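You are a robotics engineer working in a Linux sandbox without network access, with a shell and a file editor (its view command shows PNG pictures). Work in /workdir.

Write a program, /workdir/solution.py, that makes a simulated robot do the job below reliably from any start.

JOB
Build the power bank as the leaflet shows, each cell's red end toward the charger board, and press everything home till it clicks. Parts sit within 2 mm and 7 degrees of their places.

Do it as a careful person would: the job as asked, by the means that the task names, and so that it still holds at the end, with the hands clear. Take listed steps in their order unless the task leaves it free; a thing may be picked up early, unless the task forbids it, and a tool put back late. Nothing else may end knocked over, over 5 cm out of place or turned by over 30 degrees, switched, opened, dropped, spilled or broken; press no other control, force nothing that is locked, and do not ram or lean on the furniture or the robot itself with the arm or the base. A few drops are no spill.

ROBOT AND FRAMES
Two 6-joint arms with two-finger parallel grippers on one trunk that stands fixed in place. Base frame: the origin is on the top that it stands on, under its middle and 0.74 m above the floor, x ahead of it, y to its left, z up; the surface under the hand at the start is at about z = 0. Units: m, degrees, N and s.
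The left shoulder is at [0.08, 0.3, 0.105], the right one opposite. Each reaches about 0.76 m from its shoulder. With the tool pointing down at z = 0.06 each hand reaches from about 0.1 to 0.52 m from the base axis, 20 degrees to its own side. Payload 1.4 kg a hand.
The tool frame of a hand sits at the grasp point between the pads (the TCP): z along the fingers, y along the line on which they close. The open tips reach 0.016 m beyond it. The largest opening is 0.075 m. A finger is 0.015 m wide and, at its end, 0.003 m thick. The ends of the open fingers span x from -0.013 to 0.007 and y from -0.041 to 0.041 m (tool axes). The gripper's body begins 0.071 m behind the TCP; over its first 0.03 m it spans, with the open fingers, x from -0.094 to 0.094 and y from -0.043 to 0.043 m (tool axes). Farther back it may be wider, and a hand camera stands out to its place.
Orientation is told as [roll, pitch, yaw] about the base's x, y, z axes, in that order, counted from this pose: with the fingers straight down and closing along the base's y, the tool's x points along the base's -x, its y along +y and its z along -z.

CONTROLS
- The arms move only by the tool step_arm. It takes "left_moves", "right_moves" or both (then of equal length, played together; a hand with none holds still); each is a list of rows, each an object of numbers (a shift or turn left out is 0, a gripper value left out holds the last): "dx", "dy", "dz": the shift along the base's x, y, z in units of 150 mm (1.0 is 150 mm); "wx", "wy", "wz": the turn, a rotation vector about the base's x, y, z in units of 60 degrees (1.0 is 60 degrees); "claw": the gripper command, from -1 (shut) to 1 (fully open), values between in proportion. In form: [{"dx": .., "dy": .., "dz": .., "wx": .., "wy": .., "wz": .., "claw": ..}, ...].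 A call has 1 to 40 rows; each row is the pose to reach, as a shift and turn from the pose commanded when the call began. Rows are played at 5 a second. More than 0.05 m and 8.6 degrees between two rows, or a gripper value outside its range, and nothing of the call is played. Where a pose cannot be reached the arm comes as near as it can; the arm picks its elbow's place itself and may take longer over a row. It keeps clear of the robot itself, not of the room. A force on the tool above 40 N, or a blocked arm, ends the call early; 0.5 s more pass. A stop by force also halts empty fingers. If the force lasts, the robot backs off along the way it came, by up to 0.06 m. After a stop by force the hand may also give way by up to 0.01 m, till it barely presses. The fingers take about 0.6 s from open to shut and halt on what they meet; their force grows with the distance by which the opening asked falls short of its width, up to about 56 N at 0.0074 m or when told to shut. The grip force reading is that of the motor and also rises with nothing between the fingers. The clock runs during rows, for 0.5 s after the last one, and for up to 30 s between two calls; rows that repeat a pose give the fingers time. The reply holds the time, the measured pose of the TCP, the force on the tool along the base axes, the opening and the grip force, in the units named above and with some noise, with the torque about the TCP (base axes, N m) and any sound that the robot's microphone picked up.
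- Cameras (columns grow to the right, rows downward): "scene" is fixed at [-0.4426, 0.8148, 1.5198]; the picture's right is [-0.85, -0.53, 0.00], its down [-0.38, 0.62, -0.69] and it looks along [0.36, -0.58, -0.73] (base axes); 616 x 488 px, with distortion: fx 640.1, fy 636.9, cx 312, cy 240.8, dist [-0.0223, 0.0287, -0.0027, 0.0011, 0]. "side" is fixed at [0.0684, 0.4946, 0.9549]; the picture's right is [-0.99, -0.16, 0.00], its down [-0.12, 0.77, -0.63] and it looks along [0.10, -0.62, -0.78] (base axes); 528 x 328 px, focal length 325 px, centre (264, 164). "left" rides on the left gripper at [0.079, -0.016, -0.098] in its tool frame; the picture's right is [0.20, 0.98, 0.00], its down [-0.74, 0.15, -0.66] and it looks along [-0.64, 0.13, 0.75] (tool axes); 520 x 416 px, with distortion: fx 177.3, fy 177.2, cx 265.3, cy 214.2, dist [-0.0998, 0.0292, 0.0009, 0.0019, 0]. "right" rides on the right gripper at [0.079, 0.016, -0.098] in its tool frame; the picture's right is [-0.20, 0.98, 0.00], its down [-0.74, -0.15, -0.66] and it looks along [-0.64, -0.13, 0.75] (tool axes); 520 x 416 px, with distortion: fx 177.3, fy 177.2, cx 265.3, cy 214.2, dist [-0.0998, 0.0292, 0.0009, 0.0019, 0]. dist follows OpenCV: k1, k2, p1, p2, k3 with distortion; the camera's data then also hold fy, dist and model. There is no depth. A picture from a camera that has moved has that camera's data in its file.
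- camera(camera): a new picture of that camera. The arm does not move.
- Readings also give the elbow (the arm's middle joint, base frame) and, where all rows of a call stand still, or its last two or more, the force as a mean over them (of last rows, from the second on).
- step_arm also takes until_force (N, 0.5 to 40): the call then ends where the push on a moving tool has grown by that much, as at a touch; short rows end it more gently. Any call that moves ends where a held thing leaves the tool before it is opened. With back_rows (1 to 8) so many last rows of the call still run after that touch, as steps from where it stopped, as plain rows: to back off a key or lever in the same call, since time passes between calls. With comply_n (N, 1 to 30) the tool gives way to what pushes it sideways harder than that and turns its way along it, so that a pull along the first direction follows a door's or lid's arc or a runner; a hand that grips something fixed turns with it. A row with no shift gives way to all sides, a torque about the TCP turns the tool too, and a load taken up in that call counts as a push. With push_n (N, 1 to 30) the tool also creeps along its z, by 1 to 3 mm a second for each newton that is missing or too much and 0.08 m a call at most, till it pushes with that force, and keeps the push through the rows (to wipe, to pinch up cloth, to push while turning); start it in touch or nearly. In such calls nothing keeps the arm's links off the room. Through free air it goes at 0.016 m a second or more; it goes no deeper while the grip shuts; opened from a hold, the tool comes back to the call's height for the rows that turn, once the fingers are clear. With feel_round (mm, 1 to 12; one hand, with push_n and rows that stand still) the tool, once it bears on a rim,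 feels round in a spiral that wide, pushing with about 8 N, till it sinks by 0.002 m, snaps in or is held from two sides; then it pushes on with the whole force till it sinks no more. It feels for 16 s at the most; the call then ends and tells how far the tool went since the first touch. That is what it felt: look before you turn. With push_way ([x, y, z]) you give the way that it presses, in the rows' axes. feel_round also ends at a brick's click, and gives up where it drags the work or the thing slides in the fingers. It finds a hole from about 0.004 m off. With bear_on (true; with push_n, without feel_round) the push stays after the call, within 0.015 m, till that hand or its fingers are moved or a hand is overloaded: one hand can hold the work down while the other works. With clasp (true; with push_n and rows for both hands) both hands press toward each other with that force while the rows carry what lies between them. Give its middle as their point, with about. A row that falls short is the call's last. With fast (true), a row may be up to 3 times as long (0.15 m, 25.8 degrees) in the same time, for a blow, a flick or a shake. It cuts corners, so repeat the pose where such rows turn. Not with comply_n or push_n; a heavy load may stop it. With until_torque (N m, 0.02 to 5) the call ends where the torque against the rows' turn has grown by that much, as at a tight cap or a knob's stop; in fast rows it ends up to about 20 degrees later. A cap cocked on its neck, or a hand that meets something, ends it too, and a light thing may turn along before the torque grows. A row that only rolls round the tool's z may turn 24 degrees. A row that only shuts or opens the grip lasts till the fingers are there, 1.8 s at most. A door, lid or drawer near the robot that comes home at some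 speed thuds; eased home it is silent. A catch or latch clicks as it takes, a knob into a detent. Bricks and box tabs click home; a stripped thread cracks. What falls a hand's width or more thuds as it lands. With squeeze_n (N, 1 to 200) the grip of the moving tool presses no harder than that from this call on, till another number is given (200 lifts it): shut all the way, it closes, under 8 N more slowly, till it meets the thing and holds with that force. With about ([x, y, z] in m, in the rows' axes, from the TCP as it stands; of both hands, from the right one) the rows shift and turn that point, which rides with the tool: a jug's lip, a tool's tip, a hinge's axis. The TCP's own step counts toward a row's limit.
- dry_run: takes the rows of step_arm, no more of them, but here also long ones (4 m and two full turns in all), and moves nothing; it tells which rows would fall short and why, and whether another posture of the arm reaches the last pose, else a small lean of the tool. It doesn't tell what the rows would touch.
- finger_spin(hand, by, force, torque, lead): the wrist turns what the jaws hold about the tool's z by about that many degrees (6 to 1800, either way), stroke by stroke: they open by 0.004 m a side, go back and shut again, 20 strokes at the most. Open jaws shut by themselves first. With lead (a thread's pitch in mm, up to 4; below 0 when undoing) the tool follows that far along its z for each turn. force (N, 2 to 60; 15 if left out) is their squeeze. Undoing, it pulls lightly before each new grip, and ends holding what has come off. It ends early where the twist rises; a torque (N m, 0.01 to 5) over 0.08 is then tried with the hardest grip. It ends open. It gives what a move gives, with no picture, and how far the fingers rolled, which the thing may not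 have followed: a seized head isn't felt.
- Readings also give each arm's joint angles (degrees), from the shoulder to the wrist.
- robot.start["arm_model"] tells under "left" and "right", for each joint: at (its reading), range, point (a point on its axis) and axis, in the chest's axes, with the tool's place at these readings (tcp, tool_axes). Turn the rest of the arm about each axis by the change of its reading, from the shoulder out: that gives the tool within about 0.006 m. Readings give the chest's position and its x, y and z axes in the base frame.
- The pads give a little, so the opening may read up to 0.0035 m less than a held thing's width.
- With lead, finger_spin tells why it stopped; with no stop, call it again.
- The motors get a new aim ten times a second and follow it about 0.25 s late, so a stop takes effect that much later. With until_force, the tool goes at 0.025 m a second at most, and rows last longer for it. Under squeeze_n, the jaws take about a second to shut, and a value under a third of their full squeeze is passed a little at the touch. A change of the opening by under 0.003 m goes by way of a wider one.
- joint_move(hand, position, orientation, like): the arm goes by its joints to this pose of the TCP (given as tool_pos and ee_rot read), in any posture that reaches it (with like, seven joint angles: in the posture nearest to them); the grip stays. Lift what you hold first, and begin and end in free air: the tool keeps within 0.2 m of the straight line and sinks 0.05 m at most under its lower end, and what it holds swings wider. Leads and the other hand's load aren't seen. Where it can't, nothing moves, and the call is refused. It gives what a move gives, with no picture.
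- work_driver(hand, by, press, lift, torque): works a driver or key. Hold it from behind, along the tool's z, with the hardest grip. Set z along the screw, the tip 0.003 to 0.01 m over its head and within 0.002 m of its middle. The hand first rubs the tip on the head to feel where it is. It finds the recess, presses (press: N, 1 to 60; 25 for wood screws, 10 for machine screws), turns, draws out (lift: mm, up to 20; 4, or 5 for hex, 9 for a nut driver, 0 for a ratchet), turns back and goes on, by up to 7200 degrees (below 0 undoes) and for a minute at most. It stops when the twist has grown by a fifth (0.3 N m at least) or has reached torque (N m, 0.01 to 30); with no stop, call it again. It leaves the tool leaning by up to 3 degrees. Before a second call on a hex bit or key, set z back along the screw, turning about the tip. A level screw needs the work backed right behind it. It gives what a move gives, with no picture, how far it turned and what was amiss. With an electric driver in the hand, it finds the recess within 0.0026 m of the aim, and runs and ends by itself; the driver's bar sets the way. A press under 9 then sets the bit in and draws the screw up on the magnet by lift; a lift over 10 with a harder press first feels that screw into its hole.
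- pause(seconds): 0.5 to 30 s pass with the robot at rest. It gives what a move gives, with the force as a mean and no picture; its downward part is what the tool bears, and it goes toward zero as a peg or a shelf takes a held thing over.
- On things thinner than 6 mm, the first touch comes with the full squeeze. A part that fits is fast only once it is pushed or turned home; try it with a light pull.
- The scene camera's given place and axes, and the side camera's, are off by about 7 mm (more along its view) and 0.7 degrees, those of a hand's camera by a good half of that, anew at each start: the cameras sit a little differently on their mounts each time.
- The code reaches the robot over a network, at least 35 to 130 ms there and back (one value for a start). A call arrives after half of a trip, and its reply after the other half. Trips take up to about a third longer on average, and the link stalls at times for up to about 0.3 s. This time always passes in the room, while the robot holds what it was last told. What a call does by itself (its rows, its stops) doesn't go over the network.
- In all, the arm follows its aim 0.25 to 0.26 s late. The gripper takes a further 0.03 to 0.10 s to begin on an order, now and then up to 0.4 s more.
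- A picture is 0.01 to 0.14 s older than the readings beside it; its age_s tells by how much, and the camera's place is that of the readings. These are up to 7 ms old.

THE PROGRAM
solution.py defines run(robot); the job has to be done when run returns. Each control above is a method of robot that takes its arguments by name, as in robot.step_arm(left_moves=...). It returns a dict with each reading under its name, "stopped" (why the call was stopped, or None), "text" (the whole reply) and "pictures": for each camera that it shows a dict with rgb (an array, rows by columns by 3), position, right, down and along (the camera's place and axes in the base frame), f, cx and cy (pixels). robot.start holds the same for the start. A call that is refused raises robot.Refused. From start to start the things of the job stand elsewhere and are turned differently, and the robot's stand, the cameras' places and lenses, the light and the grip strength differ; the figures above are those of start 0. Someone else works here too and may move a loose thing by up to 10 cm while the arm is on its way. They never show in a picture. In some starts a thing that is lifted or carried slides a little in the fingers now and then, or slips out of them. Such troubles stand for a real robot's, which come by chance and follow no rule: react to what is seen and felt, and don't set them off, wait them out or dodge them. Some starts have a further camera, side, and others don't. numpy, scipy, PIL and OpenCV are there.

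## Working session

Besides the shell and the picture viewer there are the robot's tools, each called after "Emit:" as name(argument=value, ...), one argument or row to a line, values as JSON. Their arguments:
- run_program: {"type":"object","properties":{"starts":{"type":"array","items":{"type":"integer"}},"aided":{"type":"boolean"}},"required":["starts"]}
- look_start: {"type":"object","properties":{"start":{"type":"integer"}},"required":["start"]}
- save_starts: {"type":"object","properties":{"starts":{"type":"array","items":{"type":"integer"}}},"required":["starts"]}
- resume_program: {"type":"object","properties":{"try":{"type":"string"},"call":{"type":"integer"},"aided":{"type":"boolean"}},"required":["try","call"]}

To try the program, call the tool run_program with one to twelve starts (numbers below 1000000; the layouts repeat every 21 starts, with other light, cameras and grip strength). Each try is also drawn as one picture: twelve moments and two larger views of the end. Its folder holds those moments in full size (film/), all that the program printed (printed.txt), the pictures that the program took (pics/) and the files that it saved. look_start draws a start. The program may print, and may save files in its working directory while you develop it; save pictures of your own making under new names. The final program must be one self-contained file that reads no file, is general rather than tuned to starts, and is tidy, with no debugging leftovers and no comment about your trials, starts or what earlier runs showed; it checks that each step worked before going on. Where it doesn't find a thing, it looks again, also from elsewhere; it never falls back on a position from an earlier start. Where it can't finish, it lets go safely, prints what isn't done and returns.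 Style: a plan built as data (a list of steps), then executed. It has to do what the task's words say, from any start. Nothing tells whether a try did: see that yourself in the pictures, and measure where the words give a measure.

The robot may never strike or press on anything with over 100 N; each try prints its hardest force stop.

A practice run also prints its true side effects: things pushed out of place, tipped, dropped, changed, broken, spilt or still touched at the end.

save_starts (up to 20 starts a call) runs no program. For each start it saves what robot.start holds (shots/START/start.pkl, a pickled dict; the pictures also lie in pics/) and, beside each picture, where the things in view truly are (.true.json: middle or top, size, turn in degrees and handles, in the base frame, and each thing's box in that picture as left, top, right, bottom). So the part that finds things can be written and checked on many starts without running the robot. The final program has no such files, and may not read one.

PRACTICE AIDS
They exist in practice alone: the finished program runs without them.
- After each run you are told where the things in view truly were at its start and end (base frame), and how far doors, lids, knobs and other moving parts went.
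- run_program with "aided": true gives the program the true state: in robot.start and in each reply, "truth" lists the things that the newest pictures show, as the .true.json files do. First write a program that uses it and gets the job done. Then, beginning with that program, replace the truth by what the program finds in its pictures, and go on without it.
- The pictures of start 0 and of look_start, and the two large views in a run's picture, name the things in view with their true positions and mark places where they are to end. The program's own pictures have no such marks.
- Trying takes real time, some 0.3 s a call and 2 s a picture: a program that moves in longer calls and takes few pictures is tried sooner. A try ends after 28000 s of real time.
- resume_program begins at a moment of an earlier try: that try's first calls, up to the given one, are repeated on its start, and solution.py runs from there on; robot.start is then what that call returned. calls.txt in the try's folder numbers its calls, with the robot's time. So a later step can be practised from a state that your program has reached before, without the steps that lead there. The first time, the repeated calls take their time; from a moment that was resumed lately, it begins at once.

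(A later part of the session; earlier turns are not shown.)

```bash
cd /workdir/w; python -m pyflakes bank.py 2>&1 | head; cat t43.py; timeout 500 python t43.py 2>&1 | tail -30 | cut -c1-170; cat ../solution.py; cat sum.py
```

```text
python3.13: No module named pyflakes
# replays first peeps with the present sight_held; prints error against the truth
from held import *
R=collections.defaultdict(list)
b,_=bench_of('/workdir/runs/035_start20',0)
for d in sorted(glob.glob('/workdir/runs/03[45]_start*')):
    for kind,pick,ns in episodes(d):
        m=re.match(r'Pick\(P\(([-\d.]+),([-\d.]+),([-\d.]+) h([-\d.]+) t([-\d.]+)\) y(\d+) w(\d+)',pick)
        if float(m.group(5))>1 or not ns: continue
        vs=[pickle.load(open(f'{d}/v{n}.pkl','rb')) for n in ns[:3]]; T=[r[0] for v in vs if (r:=true_in_hand(v,kind)) is not None]
        if not T: continue
        f0=[f for k,f in vs[0].fits if k==kind][0]; est=inverse(vs[0].hand)@f0.pose
        holds=[inverse(t@g.hold()) for g in GRIPS[kind] for t in twins(kind,np.eye(4))]
        nom=min(holds,key=lambda h:length(offset(h,est))); b.held=Part(kind,nom.copy()); T=np.mean(T,0); out=[]
        for v,dbt in zip(vs,(GRIPPED,STEADY,STEADY)):
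            v.rgb=v.rgb.astype(np.float32); ok=b.sight_held(v,dbt)
        R[kind].append((d[-11:],np.r_[(carry(nom,SHAPES[kind].middle)-T)[[0,2]],(b.held.middle-T)[[0,2]],offset(b.held.pose,nom)[4]]))
for k in R:
    A=np.array([r for _,r in R[k]]); print(k,len(A),'mean',A.mean(0).round(1),'sd',A.std(0).round(1))
    for d,r in R[k]:
        if abs(r[2])>1.4 or abs(r[3])>1.8 or abs(r[4])>2.5: print('    ',d,r.round(1))
board 11 mean [-0.4  0.3 -0.5 -0.3  0.1] sd [0.9 0.8 0.6 0.6 0.3]
     /034_start5 [-2.2  1.4 -1.8  0.6 -0.3]
cap 6 mean [-0.2 -0.6 -0.2  0.2 -0.3] sd [0.8 0.6 0.6 0.6 0.1]
     035_start14 [-1.2 -1.7 -1.5  1.3 -0.3]
red strip 11 mean [-0.6 -0.9  0.1 -0.7  0.1] sd [1.2 0.8 0.7 0.8 0.2]
     034_start17 [-0.9 -2.2  0.  -2.   0.2]
yellow strip 10 mean [-0.9 -0.4 -0.2 -0.2  0.2] sd [0.8 1.  0.5 0.9 0.1]
cell 26 mean [-0.3  0.2 -0.4  0.3  0.2] sd [1.4 1.  0.8 0.9 0.7]
     034_start13 [-3.3  1.6 -2.4  1.7  0.2]
     /034_start3 [ 3.   0.8  0.8 -2.   2.1]
     /034_start5 [-1.7  0.3 -1.4  0.6  0.1]
display 7 mean [-0.2 -1.2  0.2 -0.8 -0.8] sd [0.8 0.5 0.6 0.4 0.2]
strap 6 mean [-0.7  0.2 -0.5  0.1  0.7] sd [1.2 1.  0.8 0.9 0.4]
     /035_start2 [-1.9  1.6 -1.5  1.4  0.1]
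     /035_start2 [-2.1  1.1 -1.5  1.   0.3]
lid 3 mean [ 4.  -2.4  4.4 -1.2  0.2] sd [6.4 1.1 6.  0.  0.2]
     /034_start3 [13.  -2.2 12.9 -1.2 -0.1]
black strip 6 mean [-0.  -1.1  0.1 -1.2  0.2] sd [0.5 0.9 0.8 0.5 0.3]
     035_start13 [-0.  -2.5  1.4 -2.   0.5]
import sys; sys.path.insert(0,'/workdir/w')
from hook import *
@guarded
def run(robot):
    b=start(robot); b.get_bearings(); save(b,0); explore(b)
import sys,re,glob
run=int(sys.argv[1])
for f in sorted(glob.glob('/workdir/runs/%03d_start*/log.txt'%run),key=lambda f:int(f.split('start')[1].split('/')[0])):
    st=f.split('start')[1].split('/')[0]
    if sys.argv[2:] and st not in sys.argv[2:]: continue
    out=[];notes=[];k=0;last='';n=0
    for l in open(f):
        m=re.match(r'\[(\d+) (\d+)s\] *(.*)',l)
        if not m:
            if 'Error' in l: notes.append(l.strip()[:120])
            continue
        n,t,r=m.groups()
        if r.startswith('MISHAP'): notes.append('%s:%s'%(n,re.sub(r'stopped in row \d+ \(right hand\): ','STOP ',r[7:])[:44]))
        if r.startswith('examine'): notes.append(n+':examine')
        if r.startswith('put_down'): notes.append(n+':put_down')
        if r.startswith('locate') and '-> None' in r: notes.append(n+':gone')
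        if r.startswith('find_shell') : notes.append(n+':find_shell')
        if 'pop' in r and 'heard' in r: notes.append(n+':POP')
        if r.startswith('STEP FAILED'): notes.append('FAILED')
        if r.startswith('STATE') or r.startswith('still'):
            k+=1
            if notes: out.append('  %d %s: %s'%(k,' '.join(r.split()[1:3]),'; '.join(notes)[:int(__import__('os').environ.get('W',330))]))
            notes=[]; last=r if 'shell [' in r else last
    print('== start',st,'steps',k,'calls',n,'sim',t); print('\n'.join(out+(['  ..'+'; '.join(notes)[:400]] if notes else [])))
```

Emit:
run_program(
  starts=[21,22,24,26,27,28,29,30,32,33,37,40],
  aided=true,
)

```text
start 21: the program ran to its end; ended at 815 s after 787 calls; force stops 0; side effects: none; picture: runs/036_start21/film.png
truly, at the start (base frame, m): white bank shell middle [0.074, -0.51, 0.012], turned -72.0 degrees; red contact strip middle [0.348, -0.13, 0.014], turned 0.0 degrees; yellow contact strip middle [0.394, -0.13, 0.014], turned 0.0 degrees; black contact strip middle [0.44, -0.13, 0.014], turned 0.0 degrees; charger board middle [0.262, -0.105, 0.018], turned -90.0 degrees; level display middle [0.151, -0.166, 0.008], turned -163.0 degrees; blue button cap middle [0.545, -0.113, 0.008], turned -172.0 degrees; round green cell middle [0.27, -0.403, 0.009], turned 147.0 degrees; round green cell middle [0.206, -0.309, 0.009], turned 144.0 degrees; round green cell middle [0.383, -0.472, 0.014], turned 108.0 degrees; round green cell middle [0.276, -0.266, 0.009], turned -79.0 degrees; round green cell middle [0.189, -0.379, 0.009], turned 141.0 degrees; round green cell middle [0.504, -0.622, 0.009], turned 11.0 degrees; orange cell strap middle [0.2, -0.623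, 0.013], turned -89.0 degrees; orange cell strap middle [0.3, -0.621, 0.013], turned -89.0 degrees; blue bank lid middle [0.394, -0.313, 0.019], turned -89.0 degrees
truly, at the end (base frame, m): white bank shell middle [0.07, -0.526, 0.012], turned -15.0 degrees; red contact strip middle [0.348, -0.13, 0.014], turned 0.0 degrees; yellow contact strip middle [0.394, -0.13, 0.014], turned 0.0 degrees; black contact strip middle [0.44, -0.13, 0.014], turned 0.0 degrees; charger board middle [-0.001, -0.506, 0.013], turned -15.0 degrees; level display middle [0.151, -0.166, 0.008], turned -163.0 degrees; blue button cap middle [0.545, -0.113, 0.008], turned -172.0 degrees; round green cell middle [0.27, -0.403, 0.009], turned 147.0 degrees; round green cell middle [0.206, -0.309, 0.009], turned 144.0 degrees; round green cell middle [0.383, -0.472, 0.014], turned 108.0 degrees; round green cell middle [0.276, -0.266, 0.009], turned -79.0 degrees; round green cell middle [0.189, -0.379, 0.009], turned 141.0 degrees; round green cell middle [0.504, -0.622, 0.009], turned 11.0 degrees; orange cell strap middle [0.2, -0.623, 0.013], turned -89.0 degrees; orange cell strap middle [0.3, -0.621, 0.013], turned -89.0 degrees; blue bank lid middle [0.394, -0.313, 0.019], turned -89.0 degrees
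button cap: no cap is to be seen
button cap: no cap is to be seen
button cap: no cap is to be seen
button cap: no cap is to be seen
button cap: no cap is to be seen
button cap: no cap is to be seen
button cap: no cap is to be seen
button cap: no cap is to be seen
button cap: no cap is to be seen
button cap: no cap is to be seen
button cap: no cap is to be seen
button cap: no cap was found that can be reached
calls 787 sim 815 real 929 cpu 178

start 22: the program ran to its end; ended at 2074 s after 5920 calls; force stops 0; side effects: none; picture: runs/036_start22/film.png
truly, at the start (base frame, m): white bank shell middle [0.216, -0.326, 0.012], turned -2.0 degrees; red contact strip middle [0.348, -0.13, 0.014], turned 0.0 degrees; yellow contact strip middle [0.394, -0.13, 0.014], turned 0.0 degrees; black contact strip middle [0.44, -0.13, 0.014], turned 0.0 degrees; charger board middle [0.262, -0.105, 0.018], turned -90.0 degrees; level display middle [0.323, -0.06, 0.008], turned -97.0 degrees; blue button cap middle [0.125, -0.176, 0.008], turned 156.0 degrees; round green cell middle [0.093, -0.445, 0.009], turned 35.0 degrees; round green cell middle [0.334, -0.675, 0.009], turned 170.0 degrees; round green cell middle [0.19, -0.415, 0.009], turned -48.0 degrees; round green cell middle [0.396, -0.519, 0.014], turned 27.0 degrees; round green cell middle [0.459, -0.478, 0.014], turned 165.0 degrees; round green cell middle [0.493, -0.558, 0.009], turned -94.0 degrees; orange cell strap middle [0.313, -0.614, 0.013], turned -92.0 degrees; orange cell strap middle [0.413, -0.618, 0.013], turned -92.0 degrees; blue bank lid middle [0.405, -0.315, 0.019], turned -98.0 degrees
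truly, at the end (base frame, m): white bank shell middle [0.299, -0.335, 0.012], turned 76.0 degrees; red contact strip middle [0.285, -0.39, 0.012], turned -104.0 degrees; yellow contact strip middle [0.302, -0.322, 0.012], turned -104.0 degrees; black contact strip middle [0.319, -0.254, 0.012], turned -104.0 degrees; charger board middle [0.281, -0.407, 0.013], turned 76.0 degrees; level display middle [0.278, -0.406, 0.017], turned -104.0 degrees; blue button cap middle [0.294, -0.404, 0.022], turned 99.0 degrees; round green cell middle [0.093, -0.445, 0.009], turned 35.0 degrees; round green cell middle [0.332, -0.293, 0.013], turned 76.0 degrees; round green cell middle [0.31, -0.288, 0.013], turned 76.0 degrees; round green cell middle [0.272, -0.351, 0.013], turned 76.0 degrees; round green cell middle [0.315, -0.361, 0.013], turned 76.0 degrees; round green cell middle [0.294, -0.356, 0.013], turned 76.0 degrees; orange cell strap middle [0.313, -0.614, 0.013], turned -92.0 degrees; orange cell strap middle [0.413, -0.618, 0.013], turned -92.0 degrees; blue bank lid middle [0.405, -0.315, 0.019], turned -98.0 degrees
left cell of the second row: no cell was found that can be reached
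left cell of the second row: no cell was found that can be reached
left cell of the second row: no cell was found that can be reached
left cell of the second row: no cell was found that can be reached
left cell of the second row: no cell was found that can be reached
left cell of the second row: no cell was found that can be reached
left cell of the second row: no cell was found that can be reached
left cell of the second row: no cell was found that can be reached
left cell of the second row: no cell was found that can be reached
left cell of the second row: no cell was found that can be reached
left cell of the second row: no cell was found that can be reached
left cell of the second row: no cell was found that can be reached
calls 5920 sim 2074 real 3366 cpu 593

start 24: the program ran to its end; ended at 2321 s after 4634 calls; force stops 0; side effects: none; picture: runs/036_start24/film.png
truly, at the start (base frame, m): white bank shell middle [0.277, -0.269, 0.012], turned -93.0 degrees; red contact strip middle [0.372, -0.088, 0.014], turned -3.0 degrees; yellow contact strip middle [0.418, -0.09, 0.014], turned -3.0 degrees; black contact strip middle [0.464, -0.092, 0.014], turned -3.0 degrees; charger board middle [0.287, -0.058, 0.018], turned -93.0 degrees; level display middle [0.171, -0.196, 0.008], turned -69.0 degrees; blue button cap middle [0.487, -0.37, 0.008], turned -4.0 degrees; round green cell middle [0.094, -0.557, 0.009], turned 144.0 degrees; round green cell middle [0.13, -0.381, 0.009], turned 90.0 degrees; round green cell middle [0.353, -0.549, 0.014], turned -155.0 degrees; round green cell middle [0.416, -0.503, 0.014], turned -7.0 degrees; round green cell middle [0.188, -0.672, 0.009], turned 12.0 degrees; round green cell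 middle [0.435, -0.622, 0.009], turned 137.0 degrees; orange cell strap middle [0.257, -0.611, 0.013], turned -93.0 degrees; orange cell strap middle [0.357, -0.616, 0.013], turned -93.0 degrees; blue bank lid middle [0.413, -0.32, 0.019], turned -83.0 degrees
truly, at the end (base frame, m): white bank shell middle [0.278, -0.265, 0.012], turned -93.0 degrees; red contact strip middle [0.281, -0.209, 0.012], turned -93.0 degrees; yellow contact strip middle [0.277, -0.279, 0.012], turned -93.0 degrees; black contact strip middle [0.273, -0.349, 0.012], turned -93.0 degrees; charger board middle [0.282, -0.192, 0.013], turned -93.0 degrees; level display middle [0.285, -0.192, 0.017], turned -93.0 degrees; blue button cap middle [0.27, -0.196, 0.02], turned 21.0 degrees; round green cell middle [0.253, -0.313, 0.013], turned -93.0 degrees; round green cell middle [0.13, -0.381, 0.009], turned 90.0 degrees; round green cell middle [0.257, -0.243, 0.013], turned -93.0 degrees; round green cell middle [0.279, -0.244, 0.013], turned -93.0 degrees; round green cell middle [0.275, -0.314, 0.013], turned -93.0 degrees; round green cell middle [0.301, -0.245, 0.013], turned -93.0 degrees; orange cell strap middle [0.257, -0.611, 0.013], turned -93.0 degrees; orange cell strap middle [0.357, -0.616, 0.013], turned -93.0 degrees; blue bank lid middle [0.413, -0.32, 0.019], turned -83.0 degrees
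right cell of the second row: the cell has moved
left cell of the second row: no cell was found that can be reached
left cell of the second row: no cell was found that can be reached
left cell of the second row: no cell was found that can be reached
left cell of the second row: no cell was found that can be reached
left cell of the second row: no cell was found that can be reached
left cell of the second row: no cell was found that can be reached
left cell of the second row: no cell was found that can be reached
left cell of the second row: no cell was found that can be reached
left cell of the second row: no cell was found that can be reached
left cell of the second row: no cell was found that can be reached
left cell of the second row: no cell was found that can be reached
left cell of the second row: no cell was found that can be reached
calls 4634 sim 2320 real 3048 cpu 543

start 26: the program ran to its end; ended at 1234 s after 830 calls; force stops 0; side effects: none; picture: runs/036_start26/film.png
truly, at the start (base frame, m): white bank shell middle [0.293, -0.294, 0.012], turned -91.0 degrees; red contact strip middle [0.385, -0.104, 0.014], turned 11.0 degrees; yellow contact strip middle [0.43, -0.095, 0.014], turned 11.0 degrees; black contact strip middle [0.475, -0.086, 0.014], turned 11.0 degrees; charger board middle [0.296, -0.096, 0.018], turned -79.0 degrees; level display middle [0.138, -0.313, 0.008], turned -127.0 degrees; blue button cap middle [0.483, -0.305, 0.008], turned 37.0 degrees; round green cell middle [0.192, -0.414, 0.009], turned 164.0 degrees; round green cell middle [0.383, -0.485, 0.014], turned -81.0 degrees; round green cell middle [0.095, -0.458, 0.009], turned 130.0 degrees; round green cell middle [0.179, -0.251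, 0.009], turned -123.0 degrees; round green cell middle [0.27, -0.7, 0.009], turned -165.0 degrees; round green cell middle [0.479, -0.605, 0.009], turned 91.0 degrees; orange cell strap middle [0.17, -0.617, 0.013], turned -101.0 degrees; orange cell strap middle [0.268, -0.635, 0.013], turned -101.0 degrees; blue bank lid middle [0.407, -0.325, 0.019], turned -98.0 degrees
truly, at the end (base frame, m): white bank shell middle [0.296, -0.287, 0.012], turned -89.0 degrees; red contact strip middle [0.295, -0.231, 0.012], turned -89.0 degrees; yellow contact strip middle [0.297, -0.301, 0.012], turned -88.0 degrees; black contact strip middle [0.298, -0.371, 0.012], turned -89.0 degrees; charger board middle [0.295, -0.213, 0.013], turned -89.0 degrees; level display middle [0.298, -0.213, 0.017], turned 91.0 degrees; blue button cap middle [0.283, -0.219, 0.02], turned 56.0 degrees; round green cell middle [0.296, -0.266, 0.013], turned -89.0 degrees; round green cell middle [0.297, -0.336, 0.013], turned -89.0 degrees; round green cell middle [0.274, -0.266, 0.013], turned -89.0 degrees; round green cell middle [0.275, -0.336, 0.013], turned -89.0 degrees; orange cell strap middle [0.296, -0.266, 0.021], turned -88.0 degrees; blue bank lid middle [0.296, -0.287, 0.024], turned -89.0 degrees; teal back cover middle [0.42, 0.24, 0.018], turned -90.0 degrees; blue parts rest middle [0.42, 0.24, 0.01], turned -90.0 degrees; open handset middle [0.29, 0.24, 0.014], turned -90.0 degrees
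calls 830 sim 1234 real 1215 cpu 93

start 27: the program ran to its end; ended at 1311 s after 854 calls; force stops 0; side effects: none; picture: runs/036_start27/film.png
truly, at the start (base frame, m): white bank shell middle [0.241, -0.18, 0.012], turned -157.0 degrees; red contact strip middle [0.348, -0.03, 0.014], turned 0.0 degrees; yellow contact strip middle [0.394, -0.03, 0.014], turned 0.0 degrees; black contact strip middle [0.44, -0.03, 0.014], turned 0.0 degrees; charger board middle [0.262, -0.005, 0.018], turned -90.0 degrees; level display middle [0.185, -0.275, 0.008], turned -110.0 degrees; blue button cap middle [0.168, 0.02, 0.008], turned -20.0 degrees; round green cell middle [0.23, -0.316, 0.009], turned 7.0 degrees; round green cell middle [0.265, -0.276, 0.009], turned -175.0 degrees; round green cell middle [0.378, -0.584, 0.009], turned 136.0 degrees; round green cell middle [0.287, -0.411, 0.016], turned -73.0 degrees; round green cell middle [0.4, -0.41, 0.014], turned 90.0 degrees; round green cell middle [0.5, -0.466, 0.009], turned 52.0 degrees; orange cell strap middle [0.182, -0.525, 0.013], turned -99.0 degrees; orange cell strap middle [0.281, -0.54, 0.013], turned -99.0 degrees; blue bank lid middle [0.405, -0.207, 0.019], turned -92.0 degrees
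truly, at the end (base frame, m): white bank shell middle [0.101, -0.467, 0.012], turned 15.0 degrees; red contact strip middle [0.047, -0.481, 0.012], turned -165.0 degrees; yellow contact strip middle [0.115, -0.463, 0.012], turned -165.0 degrees; black contact strip middle [0.182, -0.445, 0.012], turned 15.0 degrees; charger board middle [0.03, -0.486, 0.013], turned 15.0 degrees; level display middle [0.03, -0.483, 0.017], turned -165.0 degrees; blue button cap middle [0.039, -0.496, 0.02], turned 130.0 degrees; round green cell middle [0.087, -0.494, 0.013], turned 15.0 degrees; round green cell middle [0.081, -0.472, 0.013], turned 15.0 degrees; round green cell middle [0.154, -0.476, 0.013], turned 15.0 degrees; round green cell middle [0.143, -0.433, 0.013], turned 15.0 degrees; round green cell middle [0.149, -0.454, 0.013], turned 15.0 degrees; round green cell middle [0.075, -0.451, 0.013], turned 15.0 degrees; orange cell strap middle [0.081, -0.472, 0.021], turned -165.0 degrees; blue bank lid middle [0.102, -0.467, 0.025], turned 15.0 degrees; teal back cover middle [0.42, 0.34, 0.018], turned -90.0 degrees
charger board: the shell has moved
calls 854 sim 1310 real 1298 cpu 105

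start 28: the program ran to its end; ended at 2283 s after 1774 calls; force stops 0; side effects: none; picture: runs/036_start28/film.png
truly, at the start (base frame, m): white bank shell middle [0.248, -0.208, 0.012], turned 88.0 degrees; red contact strip middle [0.385, -0.02, 0.014], turned 8.0 degrees; yellow contact strip middle [0.43, -0.013, 0.014], turned 8.0 degrees; black contact strip middle [0.476, -0.007, 0.014], turned 8.0 degrees; charger board middle [0.296, -0.007, 0.018], turned -82.0 degrees; level display middle [0.087, -0.16, 0.008], turned -175.0 degrees; blue button cap middle [0.417, -0.348, 0.004], turned -4.0 degrees; round green cell middle [0.133, -0.229, 0.009], turned 94.0 degrees; round green cell middle [0.151, -0.39, 0.009], turned -132.0 degrees; round green cell middle [0.133, -0.478, 0.009], turned -15.0 degrees; round green cell middle [0.274, -0.323, 0.009], turned -38.0 degrees; round green cell middle [0.497, -0.189, 0.009], turned 91.0 degrees; round green cell middle [0.505, -0.422, 0.009], turned 122.0 degrees; orange cell strap middle [0.313, -0.562, 0.013], turned -81.0 degrees; orange cell strap middle [0.412, -0.547, 0.013], turned -81.0 degrees; blue bank lid middle [0.397, -0.222, 0.019], turned -91.0 degrees
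truly, at the end (base frame, m): white bank shell middle [0.245, -0.207, 0.012], turned 88.0 degrees; red contact strip middle [0.243, -0.264, 0.012], turned -92.0 degrees; yellow contact strip middle [0.246, -0.193, 0.012], turned -91.0 degrees; black contact strip middle [0.248, -0.123, 0.012], turned -92.0 degrees; charger board middle [0.243, -0.281, 0.013], turned 88.0 degrees; level display middle [0.24, -0.281, 0.017], turned 89.0 degrees; blue button cap middle [0.255, -0.276, 0.02], turned 108.0 degrees; round green cell middle [0.133, -0.229, 0.009], turned 94.0 degrees; round green cell middle [0.151, -0.39, 0.009], turned -132.0 degrees; round green cell middle [0.133, -0.478, 0.009], turned -15.0 degrees; round green cell middle [0.271, -0.33, 0.009], turned -35.0 degrees; round green cell middle [0.497, -0.189, 0.009], turned 91.0 degrees; round green cell middle [0.505, -0.422, 0.009], turned 122.0 degrees; orange cell strap middle [0.313, -0.562, 0.013], turned -81.0 degrees; orange cell strap middle [0.412, -0.547, 0.013], turned -81.0 degrees; blue bank lid middle [0.397, -0.222, 0.019], turned -91.0 degrees
button cap: the grip on the cap failed
button cap: the grip on the cap failed
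red strip: the red strip does not go in
yellow strip: the grip on the yellow strip failed
black strip: no black strip was found that can be reached
black strip: no black strip was found that can be reached
black strip: no black strip was found that can be reached
black strip: no black strip was found that can be reached
black strip: no black strip was found that can be reached
black strip: no black strip was found that can be reached
black strip: no black strip was found that can be reached
black strip: no black strip was found that can be reached
black strip: no black strip was found that can be reached
black strip: no black strip was found that can be reached
black strip: no black strip was found that can be reached
calls 1774 sim 2282 real 2229 cpu 325

start 29: the program ran to its end; ended at 1994 s after 1233 calls; force stops 0; side effects: none; picture: runs/036_start29/film.png
truly, at the start (base frame, m): white bank shell middle [0.212, -0.358, 0.012], turned -9.0 degrees; red contact strip middle [0.296, -0.083, 0.014], turned -2.0 degrees; yellow contact strip middle [0.342, -0.085, 0.014], turned -2.0 degrees; black contact strip middle [0.387, -0.087, 0.014], turned -2.0 degrees; charger board middle [0.211, -0.054, 0.018], turned -92.0 degrees; level display middle [0.217, -0.216, 0.008], turned -99.0 degrees; blue button cap middle [0.34, -0.271, 0.008], turned 68.0 degrees; round green cell middle [0.276, -0.537, 0.014], turned -51.0 degrees; round green cell middle [0.489, -0.462, 0.009], turned -91.0 degrees; round green cell middle [0.307, -0.454, 0.014], turned 83.0 degrees; round green cell middle [0.362, -0.496, 0.014], turned -92.0 degrees; round green cell middle [0.508, -0.546, 0.009], turned 106.0 degrees; round green cell middle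 [0.163, -0.465, 0.009], turned -9.0 degrees; orange cell strap middle [0.216, -0.626, 0.013], turned -102.0 degrees; orange cell strap middle [0.313, -0.647, 0.013], turned -102.0 degrees; blue bank lid middle [0.43, -0.316, 0.019], turned -90.0 degrees
truly, at the end (base frame, m): white bank shell middle [0.259, -0.303, 0.012], turned 75.0 degrees; red contact strip middle [0.244, -0.357, 0.012], turned -105.0 degrees; yellow contact strip middle [0.263, -0.29, 0.012], turned -106.0 degrees; black contact strip middle [0.281, -0.222, 0.012], turned -105.0 degrees; charger board middle [0.24, -0.374, 0.013], turned 75.0 degrees; level display middle [0.237, -0.373, 0.017], turned -105.0 degrees; blue button cap middle [0.252, -0.372, 0.022], turned 30.0 degrees; round green cell middle [0.272, -0.256, 0.013], turned 75.0 degrees; round green cell middle [0.293, -0.262, 0.013], turned 75.0 degrees; round green cell middle [0.275, -0.329, 0.013], turned 75.0 degrees; round green cell middle [0.254, -0.323, 0.013], turned 75.0 degrees; round green cell middle [0.508, -0.546, 0.009], turned 106.0 degrees; round green cell middle [0.232, -0.318, 0.013], turned 75.0 degrees; orange cell strap middle [0.216, -0.626, 0.013], turned -102.0 degrees; blue bank lid middle [0.43, -0.316, 0.019], turned -90.0 degrees; teal back cover middle [0.42, 0.24, 0.018], turned -90.0 degrees
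left cell of the second row: no cell was found that can be reached
left cell of the second row: no cell was found that can be reached
left cell of the second row: no cell was found that can be reached
left cell of the second row: no cell was found that can be reached
left cell of the second row: no cell was found that can be reached
left cell of the second row: no cell was found that can be reached
left cell of the second row: no cell was found that can be reached
left cell of the second row: no cell was found that can be reached
left cell of the second row: no cell was found that can be reached
left cell of the second row: no cell was found that can be reached
left cell of the second row: no cell was found that can be reached
left cell of the second row: no cell was found that can be reached
calls 1233 sim 1994 real 2381 cpu 572

start 30: the program ran to its end; ended at 5230 s after 2480 calls; force stops 0; side effects: none; picture: runs/036_start30/film.png
truly, at the start (base frame, m): white bank shell middle [0.242, -0.303, 0.012], turned -4.0 degrees; red contact strip middle [0.348, -0.13, 0.014], turned 0.0 degrees; yellow contact strip middle [0.394, -0.13, 0.014], turned 0.0 degrees; black contact strip middle [0.44, -0.13, 0.014], turned 0.0 degrees; charger board middle [0.262, -0.105, 0.018], turned -90.0 degrees; level display middle [0.125, -0.333, 0.008], turned -65.0 degrees; blue button cap middle [0.35, -0.056, 0.008], turned 86.0 degrees; round green cell middle [0.412, -0.689, 0.009], turned -64.0 degrees; round green cell middle [0.248, -0.232, 0.009], turned -12.0 degrees; round green cell middle [0.117, -0.453, 0.009], turned 20.0 degrees; round green cell middle [0.272, -0.385, 0.009], turned 23.0 degrees; round green cell middle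 [0.241, -0.418, 0.009], turned -158.0 degrees; round green cell middle [0.322, -0.692, 0.009], turned -158.0 degrees; orange cell strap middle [0.309, -0.612, 0.013], turned -87.0 degrees; orange cell strap middle [0.408, -0.606, 0.013], turned -87.0 degrees; blue bank lid middle [0.413, -0.348, 0.019], turned -89.0 degrees
truly, at the end (base frame, m): white bank shell middle [0.242, -0.303, 0.012], turned -4.0 degrees; red contact strip middle [0.348, -0.13, 0.014], turned 0.0 degrees; yellow contact strip middle [0.394, -0.13, 0.014], turned 0.0 degrees; black contact strip middle [0.44, -0.13, 0.014], turned 0.0 degrees; charger board middle [0.177, -0.082, 0.005], turned 149.0 degrees; level display middle [0.125, -0.333, 0.008], turned -65.0 degrees; blue button cap middle [0.35, -0.056, 0.008], turned 86.0 degrees; round green cell middle [0.412, -0.689, 0.009], turned -64.0 degrees; round green cell middle [0.248, -0.232, 0.009], turned -12.0 degrees; round green cell middle [0.117, -0.453, 0.009], turned 20.0 degrees; round green cell middle [0.272, -0.385, 0.009], turned 23.0 degrees; round green cell middle [0.241, -0.418, 0.009], turned -158.0 degrees; round green cell middle [0.322, -0.692, 0.009], turned -158.0 degrees; orange cell strap middle [0.309, -0.612, 0.013], turned -87.0 degrees; blue bank lid middle [0.413, -0.348, 0.019], turned -89.0 degrees; teal back cover middle [0.42, 0.24, 0.018], turned -90.0 degrees
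charger board: the board cannot be turned to suit its seat
charger board: the board cannot be turned to suit its seat
charger board: the board cannot be turned to suit its seat
charger board: the board cannot be turned to suit its seat
charger board: the board cannot be turned to suit its seat
charger board: the board cannot be turned to suit its seat
charger board: the board cannot be turned to suit its seat
charger board: the board cannot be turned to suit its seat
charger board: the board cannot be turned to suit its seat
charger board: the board cannot be turned to suit its seat
charger board: stopped in row 5 (right hand): the held thing left the tool; the commanded pose is now the measured one
charger board: the board cannot be turned to suit its seat
calls 2480 sim 5229 real 6073 cpu 2996

start 32: the program ran to its end; ended at 1210 s after 840 calls; force stops 0; side effects: none; picture: runs/036_start32/film.png
truly, at the start (base frame, m): white bank shell middle [0.239, -0.223, 0.012], turned -63.0 degrees; red contact strip middle [0.319, -0.026, 0.014], turned 1.0 degrees; yellow contact strip middle [0.365, -0.026, 0.014], turned 1.0 degrees; black contact strip middle [0.411, -0.025, 0.014], turned 1.0 degrees; charger board middle [0.232, -0.003, 0.018], turned -89.0 degrees; level display middle [0.493, -0.225, 0.008], turned -41.0 degrees; blue button cap middle [0.148, -0.24, 0.008], turned -93.0 degrees; round green cell middle [0.346, -0.595, 0.009], turned -136.0 degrees; round green cell middle [0.424, -0.377, 0.014], turned 9.0 degrees; round green cell middle [0.139, -0.559, 0.009], turned 40.0 degrees; round green cell middle [0.337, -0.275, 0.009], turned -86.0 degrees; round green cell middle [0.423, -0.433, 0.014], turned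 128.0 degrees; round green cell middle [0.444, -0.543, 0.009], turned -77.0 degrees; orange cell strap middle [0.251, -0.522, 0.013], turned -85.0 degrees; orange cell strap middle [0.35, -0.513, 0.013], turned -85.0 degrees; blue bank lid middle [0.405, -0.23, 0.019], turned -90.0 degrees
truly, at the end (base frame, m): white bank shell middle [0.237, -0.223, 0.012], turned -63.0 degrees; red contact strip middle [0.212, -0.172, 0.012], turned -63.0 degrees; yellow contact strip middle [0.244, -0.235, 0.012], turned -64.0 degrees; black contact strip middle [0.276, -0.297, 0.012], turned -63.0 degrees; charger board middle [0.204, -0.157, 0.013], turned -62.0 degrees; level display middle [0.207, -0.156, 0.017], turned -62.0 degrees; blue button cap middle [0.196, -0.167, 0.02], turned -52.0 degrees; round green cell middle [0.208, -0.214, 0.013], turned -63.0 degrees; round green cell middle [0.24, -0.276, 0.013], turned -63.0 degrees; round green cell middle [0.228, -0.204, 0.013], turned -63.0 degrees; blue bank lid middle [0.238, -0.223, 0.025], turned -63.0 degrees; teal back cover middle [0.42, 0.34, 0.018], turned -90.0 degrees; blue parts rest middle [0.42, 0.34, 0.01], turned -90.0 degrees; coin motor middle [0.42, 0.185, 0.015], turned -90.0 degrees; open handset middle [0.29, 0.34, 0.014], turned -90.0 degrees; black loudspeaker middle [0.338, 0.185, 0.013], turned -90.0 degrees
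calls 840 sim 1210 real 1160 cpu 94

start 33: the program ran to its end; ended at 1214 s after 789 calls; force stops 0; side effects: none; picture: runs/036_start33/film.png
truly, at the start (base frame, m): white bank shell middle [0.286, -0.251, 0.012], turned -81.0 degrees; red contact strip middle [0.36, -0.076, 0.014], turned -3.0 degrees; yellow contact strip middle [0.406, -0.078, 0.014], turned -3.0 degrees; black contact strip middle [0.452, -0.08, 0.014], turned -3.0 degrees; charger board middle [0.276, -0.046, 0.018], turned -93.0 degrees; level display middle [0.38, -0.15, 0.008], turned -166.0 degrees; blue button cap middle [0.337, -0.088, 0.013], turned 157.0 degrees; round green cell middle [0.299, -0.641, 0.009], turned 11.0 degrees; round green cell middle [0.295, -0.455, 0.014], turned 84.0 degrees; round green cell middle [0.476, -0.305, 0.009], turned -95.0 degrees; round green cell middle [0.141, -0.465, 0.009], turned 168.0 degrees; round green cell middle [0.177, -0.337, 0.009], turned -68.0 degrees; round green cell middle [0.441, -0.504, 0.016], turned 83.0 degrees; orange cell strap middle [0.199, -0.576, 0.013], turned -89.0 degrees; orange cell strap middle [0.299, -0.574, 0.013], turned -89.0 degrees; blue bank lid middle [0.401, -0.282, 0.019], turned -86.0 degrees
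truly, at the end (base frame, m): white bank shell middle [0.283, -0.24, 0.012], turned -81.0 degrees; red contact strip middle [0.274, -0.185, 0.012], turned -81.0 degrees; yellow contact strip middle [0.285, -0.253, 0.012], turned -81.0 degrees; black contact strip middle [0.296, -0.323, 0.012], turned -81.0 degrees; charger board middle [0.271, -0.167, 0.013], turned -81.0 degrees; level display middle [0.274, -0.167, 0.017], turned 99.0 degrees; blue button cap middle [0.261, -0.175, 0.022], turned 146.0 degrees; round green cell middle [0.269, -0.292, 0.013], turned -81.0 degrees; round green cell middle [0.258, -0.223, 0.013], turned -81.0 degrees; round green cell middle [0.291, -0.288, 0.013], turned -81.0 degrees; round green cell middle [0.301, -0.216, 0.013], turned -81.0 degrees; round green cell middle [0.312, -0.285, 0.013], turned -81.0 degrees; orange cell strap middle [0.279, -0.219, 0.021], turned -81.0 degrees; orange cell strap middle [0.291, -0.288, 0.021], turned -81.0 degrees; blue bank lid middle [0.283, -0.24, 0.024], turned -81.0 degrees; teal back cover middle [0.42, 0.29, 0.018], turned -90.0 degrees
calls 789 sim 1214 real 1124 cpu 84

start 37: the program ran to its end; ended at 1630 s after 1394 calls; force stops 0; side effects: none; picture: runs/036_start37/film.png
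truly, at the start (base frame, m): white bank shell middle [0.24, -0.282, 0.012], turned 0.0 degrees; red contact strip middle [0.32, -0.114, 0.014], turned -13.0 degrees; yellow contact strip middle [0.365, -0.124, 0.014], turned -13.0 degrees; black contact strip middle [0.41, -0.134, 0.014], turned -13.0 degrees; charger board middle [0.242, -0.07, 0.018], turned -103.0 degrees; level display middle [0.169, -0.466, 0.008], turned -97.0 degrees; blue button cap middle [0.27, -0.373, 0.008], turned -59.0 degrees; round green cell middle [0.236, -0.545, 0.014], turned 73.0 degrees; round green cell middle [0.127, -0.68, 0.009], turned -12.0 degrees; round green cell middle [0.303, -0.379, 0.009], turned -87.0 degrees; round green cell middle [0.482, -0.343, 0.009], turned 82.0 degrees; round green cell middle [0.515, -0.638, 0.009], turned -139.0 degrees; round green cell middle [0.114, -0.518, 0.009], turned 163.0 degrees; orange cell strap middle [0.246, -0.679, 0.013], turned -75.0 degrees; orange cell strap middle [0.342, -0.653, 0.013], turned -75.0 degrees; blue bank lid middle [0.404, -0.316, 0.019], turned -90.0 degrees
truly, at the end (base frame, m): white bank shell middle [0.256, -0.273, 0.012], turned 61.0 degrees; red contact strip middle [0.229, -0.322, 0.012], turned -119.0 degrees; yellow contact strip middle [0.264, -0.261, 0.012], turned -119.0 degrees; black contact strip middle [0.298, -0.2, 0.012], turned -119.0 degrees; charger board middle [0.22, -0.337, 0.013], turned 61.0 degrees; level display middle [0.218, -0.336, 0.017], turned -120.0 degrees; blue button cap middle [0.233, -0.338, 0.02], turned -69.0 degrees; round green cell middle [0.236, -0.545, 0.014], turned 73.0 degrees; round green cell middle [0.127, -0.68, 0.009], turned -12.0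 degrees; round green cell middle [0.303, -0.379, 0.009], turned -87.0 degrees; round green cell middle [0.482, -0.343, 0.009], turned 82.0 degrees; round green cell middle [0.515, -0.638, 0.009], turned -139.0 degrees; round green cell middle [0.114, -0.518, 0.009], turned 163.0 degrees; orange cell strap middle [0.246, -0.679, 0.013], turned -75.0 degrees; orange cell strap middle [0.342, -0.653, 0.013], turned -75.0 degrees; blue bank lid middle [0.404, -0.316, 0.019], turned -90.0 degrees
black strip: no black strip was found that can be reached
black strip: no black strip was found that can be reached
black strip: no black strip was found that can be reached
black strip: no black strip is to be seen
black strip: no black strip was found that can be reached
black strip: no black strip was found that can be reached
black strip: no black strip was found that can be reached
black strip: no black strip was found that can be reached
black strip: no black strip was found that can be reached
black strip: no black strip was found that can be reached
black strip: no black strip was found that can be reached
calls 1394 sim 1630 real 1781 cpu 307

start 40: the program ran to its end; ended at 1312 s after 4567 calls; force stops 0; side effects: none; picture: runs/036_start40/film.png
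truly, at the start (base frame, m): white bank shell middle [0.222, -0.244, 0.012], turned -88.0 degrees; red contact strip middle [0.293, -0.054, 0.014], turned -6.0 degrees; yellow contact strip middle [0.339, -0.058, 0.014], turned -6.0 degrees; black contact strip middle [0.384, -0.063, 0.014], turned -6.0 degrees; charger board middle [0.21, -0.02, 0.018], turned -96.0 degrees; level display middle [0.165, -0.368, 0.008], turned -84.0 degrees; blue button cap middle [0.126, -0.204, 0.008], turned 29.0 degrees; round green cell middle [0.059, -0.506, 0.009], turned -58.0 degrees; round green cell middle [0.283, -0.629, 0.009], turned -140.0 degrees; round green cell middle [0.386, -0.43, 0.016], turned 44.0 degrees; round green cell middle [0.422, -0.619, 0.009], turned 147.0 degrees; round green cell middle [0.125, -0.627, 0.009], turned -32.0 degrees; round green cell middle [0.427, -0.183, 0.009], turned -102.0 degrees; orange cell strap middle [0.215, -0.566, 0.013], turned -90.0 degrees; orange cell strap middle [0.315, -0.566, 0.013], turned -90.0 degrees; blue bank lid middle [0.345, -0.267, 0.019], turned -96.0 degrees
truly, at the end (base frame, m): white bank shell middle [0.222, -0.244, 0.012], turned -88.0 degrees; red contact strip middle [0.293, -0.054, 0.014], turned -6.0 degrees; yellow contact strip middle [0.339, -0.058, 0.014], turned -6.0 degrees; black contact strip middle [0.384, -0.063, 0.014], turned -6.0 degrees; charger board middle [0.219, -0.17, 0.013], turned -87.0 degrees; blue button cap middle [0.037, -0.165, 0.008], turned 31.0 degrees; round green cell middle [0.059, -0.506, 0.009], turned -58.0 degrees; round green cell middle [0.283, -0.629, 0.009], turned -140.0 degrees; round green cell middle [0.386, -0.43, 0.016], turned 44.0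 degrees; round green cell middle [0.422, -0.619, 0.009], turned 147.0 degrees; round green cell middle [0.427, -0.183, 0.009], turned -102.0 degrees; orange cell strap middle [0.315, -0.566, 0.013], turned -90.0 degrees; blue bank lid middle [0.345, -0.267, 0.019], turned -96.0 degrees; teal back cover middle [0.37, 0.29, 0.018], turned -90.0 degrees; blue parts rest middle [0.37, 0.29, 0.01], turned -90.0 degrees; phone leaflet middle [0.569, 0.29, 0.133], turned -90.0 degrees
button cap: the cap has moved
button cap: no cap was found that can be reached
button cap: no cap was found that can be reached
button cap: no cap was found that can be reached
button cap: no cap was found that can be reached
button cap: no cap was found that can be reached
button cap: no cap was found that can be reached
button cap: no cap was found that can be reached
button cap: no cap was found that can be reached
button cap: no cap was found that can be reached
button cap: no cap was found that can be reached
button cap: no cap was found that can be reached
calls 4567 sim 1311 real 2313 cpu 373
```

```bash
cd /workdir
cp -r src w/src_036; W=260 python w/sum.py 36 | cut -c1-300; cat w/lg.sh
```

```text
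== start 21 steps 1 calls 786 sim 815
  1 charger board: 113:find_shell; 129:put_down
  ..215:no cap is to be seen; 253:no cap is to be seen; 274:gone; 310:no cap is to be seen; 348:no cap is to be seen; 386:no cap is to be seen; 424:no cap is to be seen; 463:no cap is to be seen; 501:no cap is to be seen; 539:no cap is to be seen; 560:gone; 596:no cap is to be seen; 634:no cap is to
== start 22 steps 11 calls 5919 sim 2074
  1 charger board: 76:find_shell; 92:put_down
  ..1131:no cell was found that can be reached; 1565:no cell was found that can be reached; 2002:no cell was found that can be reached; 2437:no cell was found that can be reached; 2873:no cell was found that can be reached; 3307:no cell was found that can be reached; 3741:no cell was found that can 
== start 24 steps 11 calls 4633 sim 2320
  11 right cell: 611:the cell has moved; 622:gone
  ..998:no cell was found that can be reached; 1328:no cell was found that can be reached; 1658:no cell was found that can be reached; 1988:no cell was found that can be reached; 2318:no cell was found that can be reached; 2648:no cell was found that can be reached; 2978:no cell was found that can b
== start 26 steps 15 calls 829 sim 1234
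  3 display shell: 192:put_down
== start 27 steps 15 calls 853 sim 1310
  1 charger board: 69:find_shell; 75:the shell has moved; 81:find_shell; 98:put_down
  11 right cell: 637:put_down
== start 28 steps 5 calls 1773 sim 2282
  2 button cap: 134:the grip on the cap failed; 153:the grip on the cap failed; 184:put_down; 206:put_down
  4 red strip: 369:the red strip does not go in
  5 yellow strip: 432:the grip on the yellow strip failed
  ..549:find_shell; 558:examine; 582:gone; 645:gone; 663:no black strip was found that can be reached; 674:gone; 701:gone; 773:gone; 773:no black strip was found that can be reached; 877:gone; 895:no black strip was found that can be reached; 906:gone; 915:gone; 987:gone; 1005:no black strip was fou
== start 29 steps 11 calls 1232 sim 1994
  1 charger board: 76:find_shell; 92:put_down
  11 right cell: 580:put_down
  ..675:no cell was found that can be reached; 725:no cell was found that can be reached; 775:no cell was found that can be reached; 825:no cell was found that can be reached; 875:no cell was found that can be reached; 925:no cell was found that can be reached; 975:no cell was found that can be reac
== start 30 steps 0 calls 2479 sim 5229
  ..63:find_shell; 102:put_down; 105:find_shell; 144:put_down; 147:find_shell; 186:put_down; 189:find_shell; 228:put_down; 231:find_shell; 270:put_down; 270:the board cannot be turned to suit its seat; 275:find_shell; 314:put_down; 317:find_shell; 356:put_down; 359:find_shell; 398:put_down; 401:find
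== start 32 steps 15 calls 839 sim 1210
  7 middle cell: 424:put_down
  10 middle cell: 595:put_down
== start 33 steps 15 calls 788 sim 1214

== start 37 steps 5 calls 1393 sim 1630
  1 charger board: 72:find_shell; 88:put_down
  ..387:find_shell; 396:examine; 435:gone; 477:gone; 495:gone; 513:no black strip was found that can be reached; 533:gone; 566:gone; 602:gone; 602:no black strip was found that can be reached; 616:gone; 664:gone; 673:gone; 700:gone; 700:no black strip was found that can be reached; 738:no black stri
== start 40 steps 1 calls 4566 sim 1311
  ..129:the cap has moved; 140:gone; 149:gone; 484:no cap was found that can be reached; 890:no cap was found that can be reached; 1304:no cap was found that can be reached; 1720:no cap was found that can be reached; 2126:no cap was found that can be reached; 2534:no cap was found that can be reache
#!/bin/sh
# lg.sh RUN START [from-call] [to-call] : condensed log
awk -v a=${3:-0} -v b=${4:-99999} '{n=substr($1,2)+0; if ($1 ~ /^\[/ && n>=a && n<=b) print}' /workdir/runs/$(printf %03d $1)_start$2/log.txt | grep -v -E "SAVED|calibrate|let_go|find |insert .*->|pick_up.*->|fetch|fasten|TROUBLE|align .*->|sight_shell.*True|lower .*True|kept_in_grip.*True|(glide|push|settle).*-> None err \[ ?-?[01]\.[0-9]* +-?[01]\.[0-9]* +-?[01]\..*F \[ ?-?[0-3]\.[0-9]* +-?[0-3]\.[0-9]* +-?[0-${Z:-3}]\.[0-9]* *\]${X:+|$X}" | sed -E 's/ +/ /g; s/(err \[ ?[^ ]+ [^ ]+ [^ ]+)[^]]*/\1/; s/ arr( [^ ]*| \(.*\))? -> (True|False) Fit\(P\([^)]*\)/ \2/; s/close_in .*END/close_in/; s/locate .*->/locate/; s/(sight_loose v[0-9]+) .*->/\1/; s/(choose [a-z ]*) -> .*Pick/\1 Pick/; s/^\[([0-9]+) [0-9]+s\]/\1/; s/-> None //; s/push P\([^)]*\)/push/; s/(STATE [a-z ]*) shell .* ([a-z]+\([^)]*\))$/\1/; s/(grip .*) at P.*/\1/; s/ of the (first|second) row//;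 s/lower P\([^)]*\)/lower/; s/ (pace|shake|within|tries)=[0-9.]*//g' | cut -c1-${W:-170}
```

```bash
cd /workdir; for s in 22 24 40; do echo "== $s"; grep "?? dry" runs/036_start$s/log.txt | sed -E 's/^\[[0-9]+ [0-9]+s\] +//; s/[0-9]+(\.[0-9]+)?/N/g' | sort | uniq -c | sort -rn | head -4 | cut -c1-260; done; grep "?? dry" runs/036_start22/log.txt | sed -n '1,3p;30,32p' | cut -c1-270; grep "?? dry" runs/036_start24/log.txt | sed -n '1,2p;30,32p' | cut -c1-270;  grep "?? dry" runs/036_start40/log.txt | sed -n '1,2p;30,32p' | cut -c1-270; for s in 21 26 27 28 29 30 32 33 37; do echo -n "$s: "; grep -c "?? dry" runs/036_start$s/log.txt; done
```

```text
== 22
   1543 ?? dry N right hand would fall short: row N, N, N, N, N, N (row N: the arm would meet the robot's body; short by N m and N degrees; no clear posture reaches the last pose from here)
    716 ?? dry N right hand would fall short: row N, N, N, N (row N: the arm would meet the robot's body; short by N m and N degrees; no clear posture reaches the last pose from here)
    552 ?? dry N right hand would fall short: row N, N, N, N, N (row N: the arm would meet the robot's body; short by N m and N degrees; no clear posture reaches the last pose from here)
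    471 ?? dry N right hand would fall short: row N, N, N, N, N, N, N, N (row N: the arm would meet the robot's body; short by N m and N degrees; no clear posture reaches the last pose from here)
== 24
   1354 ?? dry N right hand would fall short: row N, N, N, N, N (row N: the arm would meet the robot's body; short by N m and N degrees; no clear posture reaches the last pose from here)
   1053 ?? dry N right hand would fall short: row N, N, N, N, N, N (row N: the arm would meet the robot's body; short by N m and N degrees; no clear posture reaches the last pose from here)
    792 ?? dry N right hand would fall short: row N, N, N, N, N, N, N (row N: the arm would meet the robot's body; short by N m and N degrees; no clear posture reaches the last pose from here)
    194 ?? dry N right hand would fall short: row N, N, N, N, N, N, N, N (row N: the arm would meet the robot's body; short by N m and N degrees; no clear posture reaches the last pose from here)
== 40
   1509 ?? dry N right hand would fall short: row N, N, N, N, N, N, N, N (row N: the arm would meet the robot's body; short by N m and N degrees; no clear posture reaches the last pose from here)
    836 ?? dry N right hand would fall short: row N, N, N, N, N, N, N, N, N (row N: the arm would meet the robot's body; short by N m and N degrees; no clear posture reaches the last pose from here)
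    777 ?? dry N right hand would fall short: row N, N, N, N, N, N, N (row N: the arm would meet the robot's body; short by N m and N degrees; no clear posture reaches the last pose from here)
    388 ?? dry N right hand would fall short: row N, N, N, N, N, N, N, N, N, N (row N: the arm would meet the robot's body; short by N m and N degrees; no clear posture reaches the last pose from here)
[40 32s]    ?? dry 10 right hand would fall short: row 10 (row 10: the arm would meet the robot's body; short by 0.011 m and 3.0 degrees; no clear posture reaches the last pose from here; it does with the tool turned by [-8.0, 11.0, -5.0] degrees about
[41 32s]    ?? dry 16 right hand would fall short: row 16 (row 16: the arm would meet the robot's body; short by 0.008 m and 2.0 degrees; no clear posture reaches the last pose from here; it does with the tool turned by [-8.0, 11.0, -5.0] degrees about
[42 32s]    ?? dry 19 right hand would fall short: row 19 (row 19: the arm would meet the robot's body; short by 0.009 m and 2.0 degrees; no clear posture reaches the last pose from here; it does with the tool turned by [-8.0, 11.0, -5.0] degrees about
[433 591s]    ?? dry 29 right hand would fall short: row 27, 28, 29 (row 27: the arm would meet the robot's body; short by 0.014 m and 0.0 degrees; no clear posture reaches the last pose from here)
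[434 591s]    ?? dry 26 right hand would fall short: row 23, 24, 25, 26 (row 23: the arm would meet the robot's body; short by 0.005 m and 0.0 degrees; no clear posture reaches the last pose from here)
[435 591s]    ?? dry 35 right hand would fall short: row 32, 33, 34, 35 (row 32: the arm would meet the robot's body; short by 0.007 m and 0.0 degrees; no clear posture reaches the last pose from here)
[515 775s]    ?? dry 24 right hand would fall short: row 17, 18, 19, 20, 21, 22, 23, 24 (row 17: the arm would meet the robot's body; short by 0.003 m and 5.0 degrees; no clear posture reaches the last pose from here)
[516 775s]    ?? dry 25 right hand would fall short: row 20, 21, 22, 23, 24, 25 (row 20: the arm would meet the robot's body; short by 0.013 m and 4.0 degrees; no clear posture reaches the last pose from here)
[544 775s]    ?? dry 26 right hand would fall short: row 20, 21, 22, 23, 24, 25, 26 (row 20: the arm would meet the robot's body; short by 0.008 m and 4.0 degrees; no clear posture reaches the last pose from here)
[545 775s]    ?? dry 30 right hand would fall short: row 24, 25, 26, 27, 28, 29, 30 (row 24: the arm would meet the robot's body; short by 0.008 m and 3.0 degrees; no clear posture reaches the last pose from here)
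[546 775s]    ?? dry 24 right hand would fall short: row 16, 17, 18, 19, 20, 21, 22, 23, 24 (row 16: the arm would meet the robot's body; short by 0.003 m and 4.0 degrees; no clear posture reaches the last pose from here)
[192 223s]    ?? dry 10 right hand would fall short: row 3, 4, 5, 6, 7, 8, 9, 10 (row 3: the arm would meet the robot's body; short by 0.01 m and 8.0 degrees; no clear posture reaches the last pose from here)
[193 223s]    ?? dry 23 right hand would fall short: row 16, 17, 18, 19, 20, 21, 22, 23 (row 16: the arm would meet the robot's body; short by 0.011 m and 1.0 degrees; no clear posture reaches the last pose from here)
[221 223s]    ?? dry 25 right hand would fall short: row 19, 20, 21, 22, 23, 24, 25 (row 19: the arm would meet the robot's body; short by 0.015 m and 4.0 degrees; no clear posture reaches the last pose from here)
[222 223s]    ?? dry 26 right hand would fall short: row 19, 20, 21, 22, 23, 24, 25, 26 (row 19: the arm would meet the robot's body; short by 0.004 m and 1.0 degrees; no clear posture reaches the last pose from here)
[223 223s]    ?? dry 28 right hand would fall short: row 21, 22, 23, 24, 25, 26, 27, 28 (row 21: the arm would meet the robot's body; short by 0.005 m and 2.0 degrees; no clear posture reaches the last pose from here)
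21: 0
26: 8
27: 18
28: 14
29: 4
30: 456
32: 0
33: 0
37: 0
```

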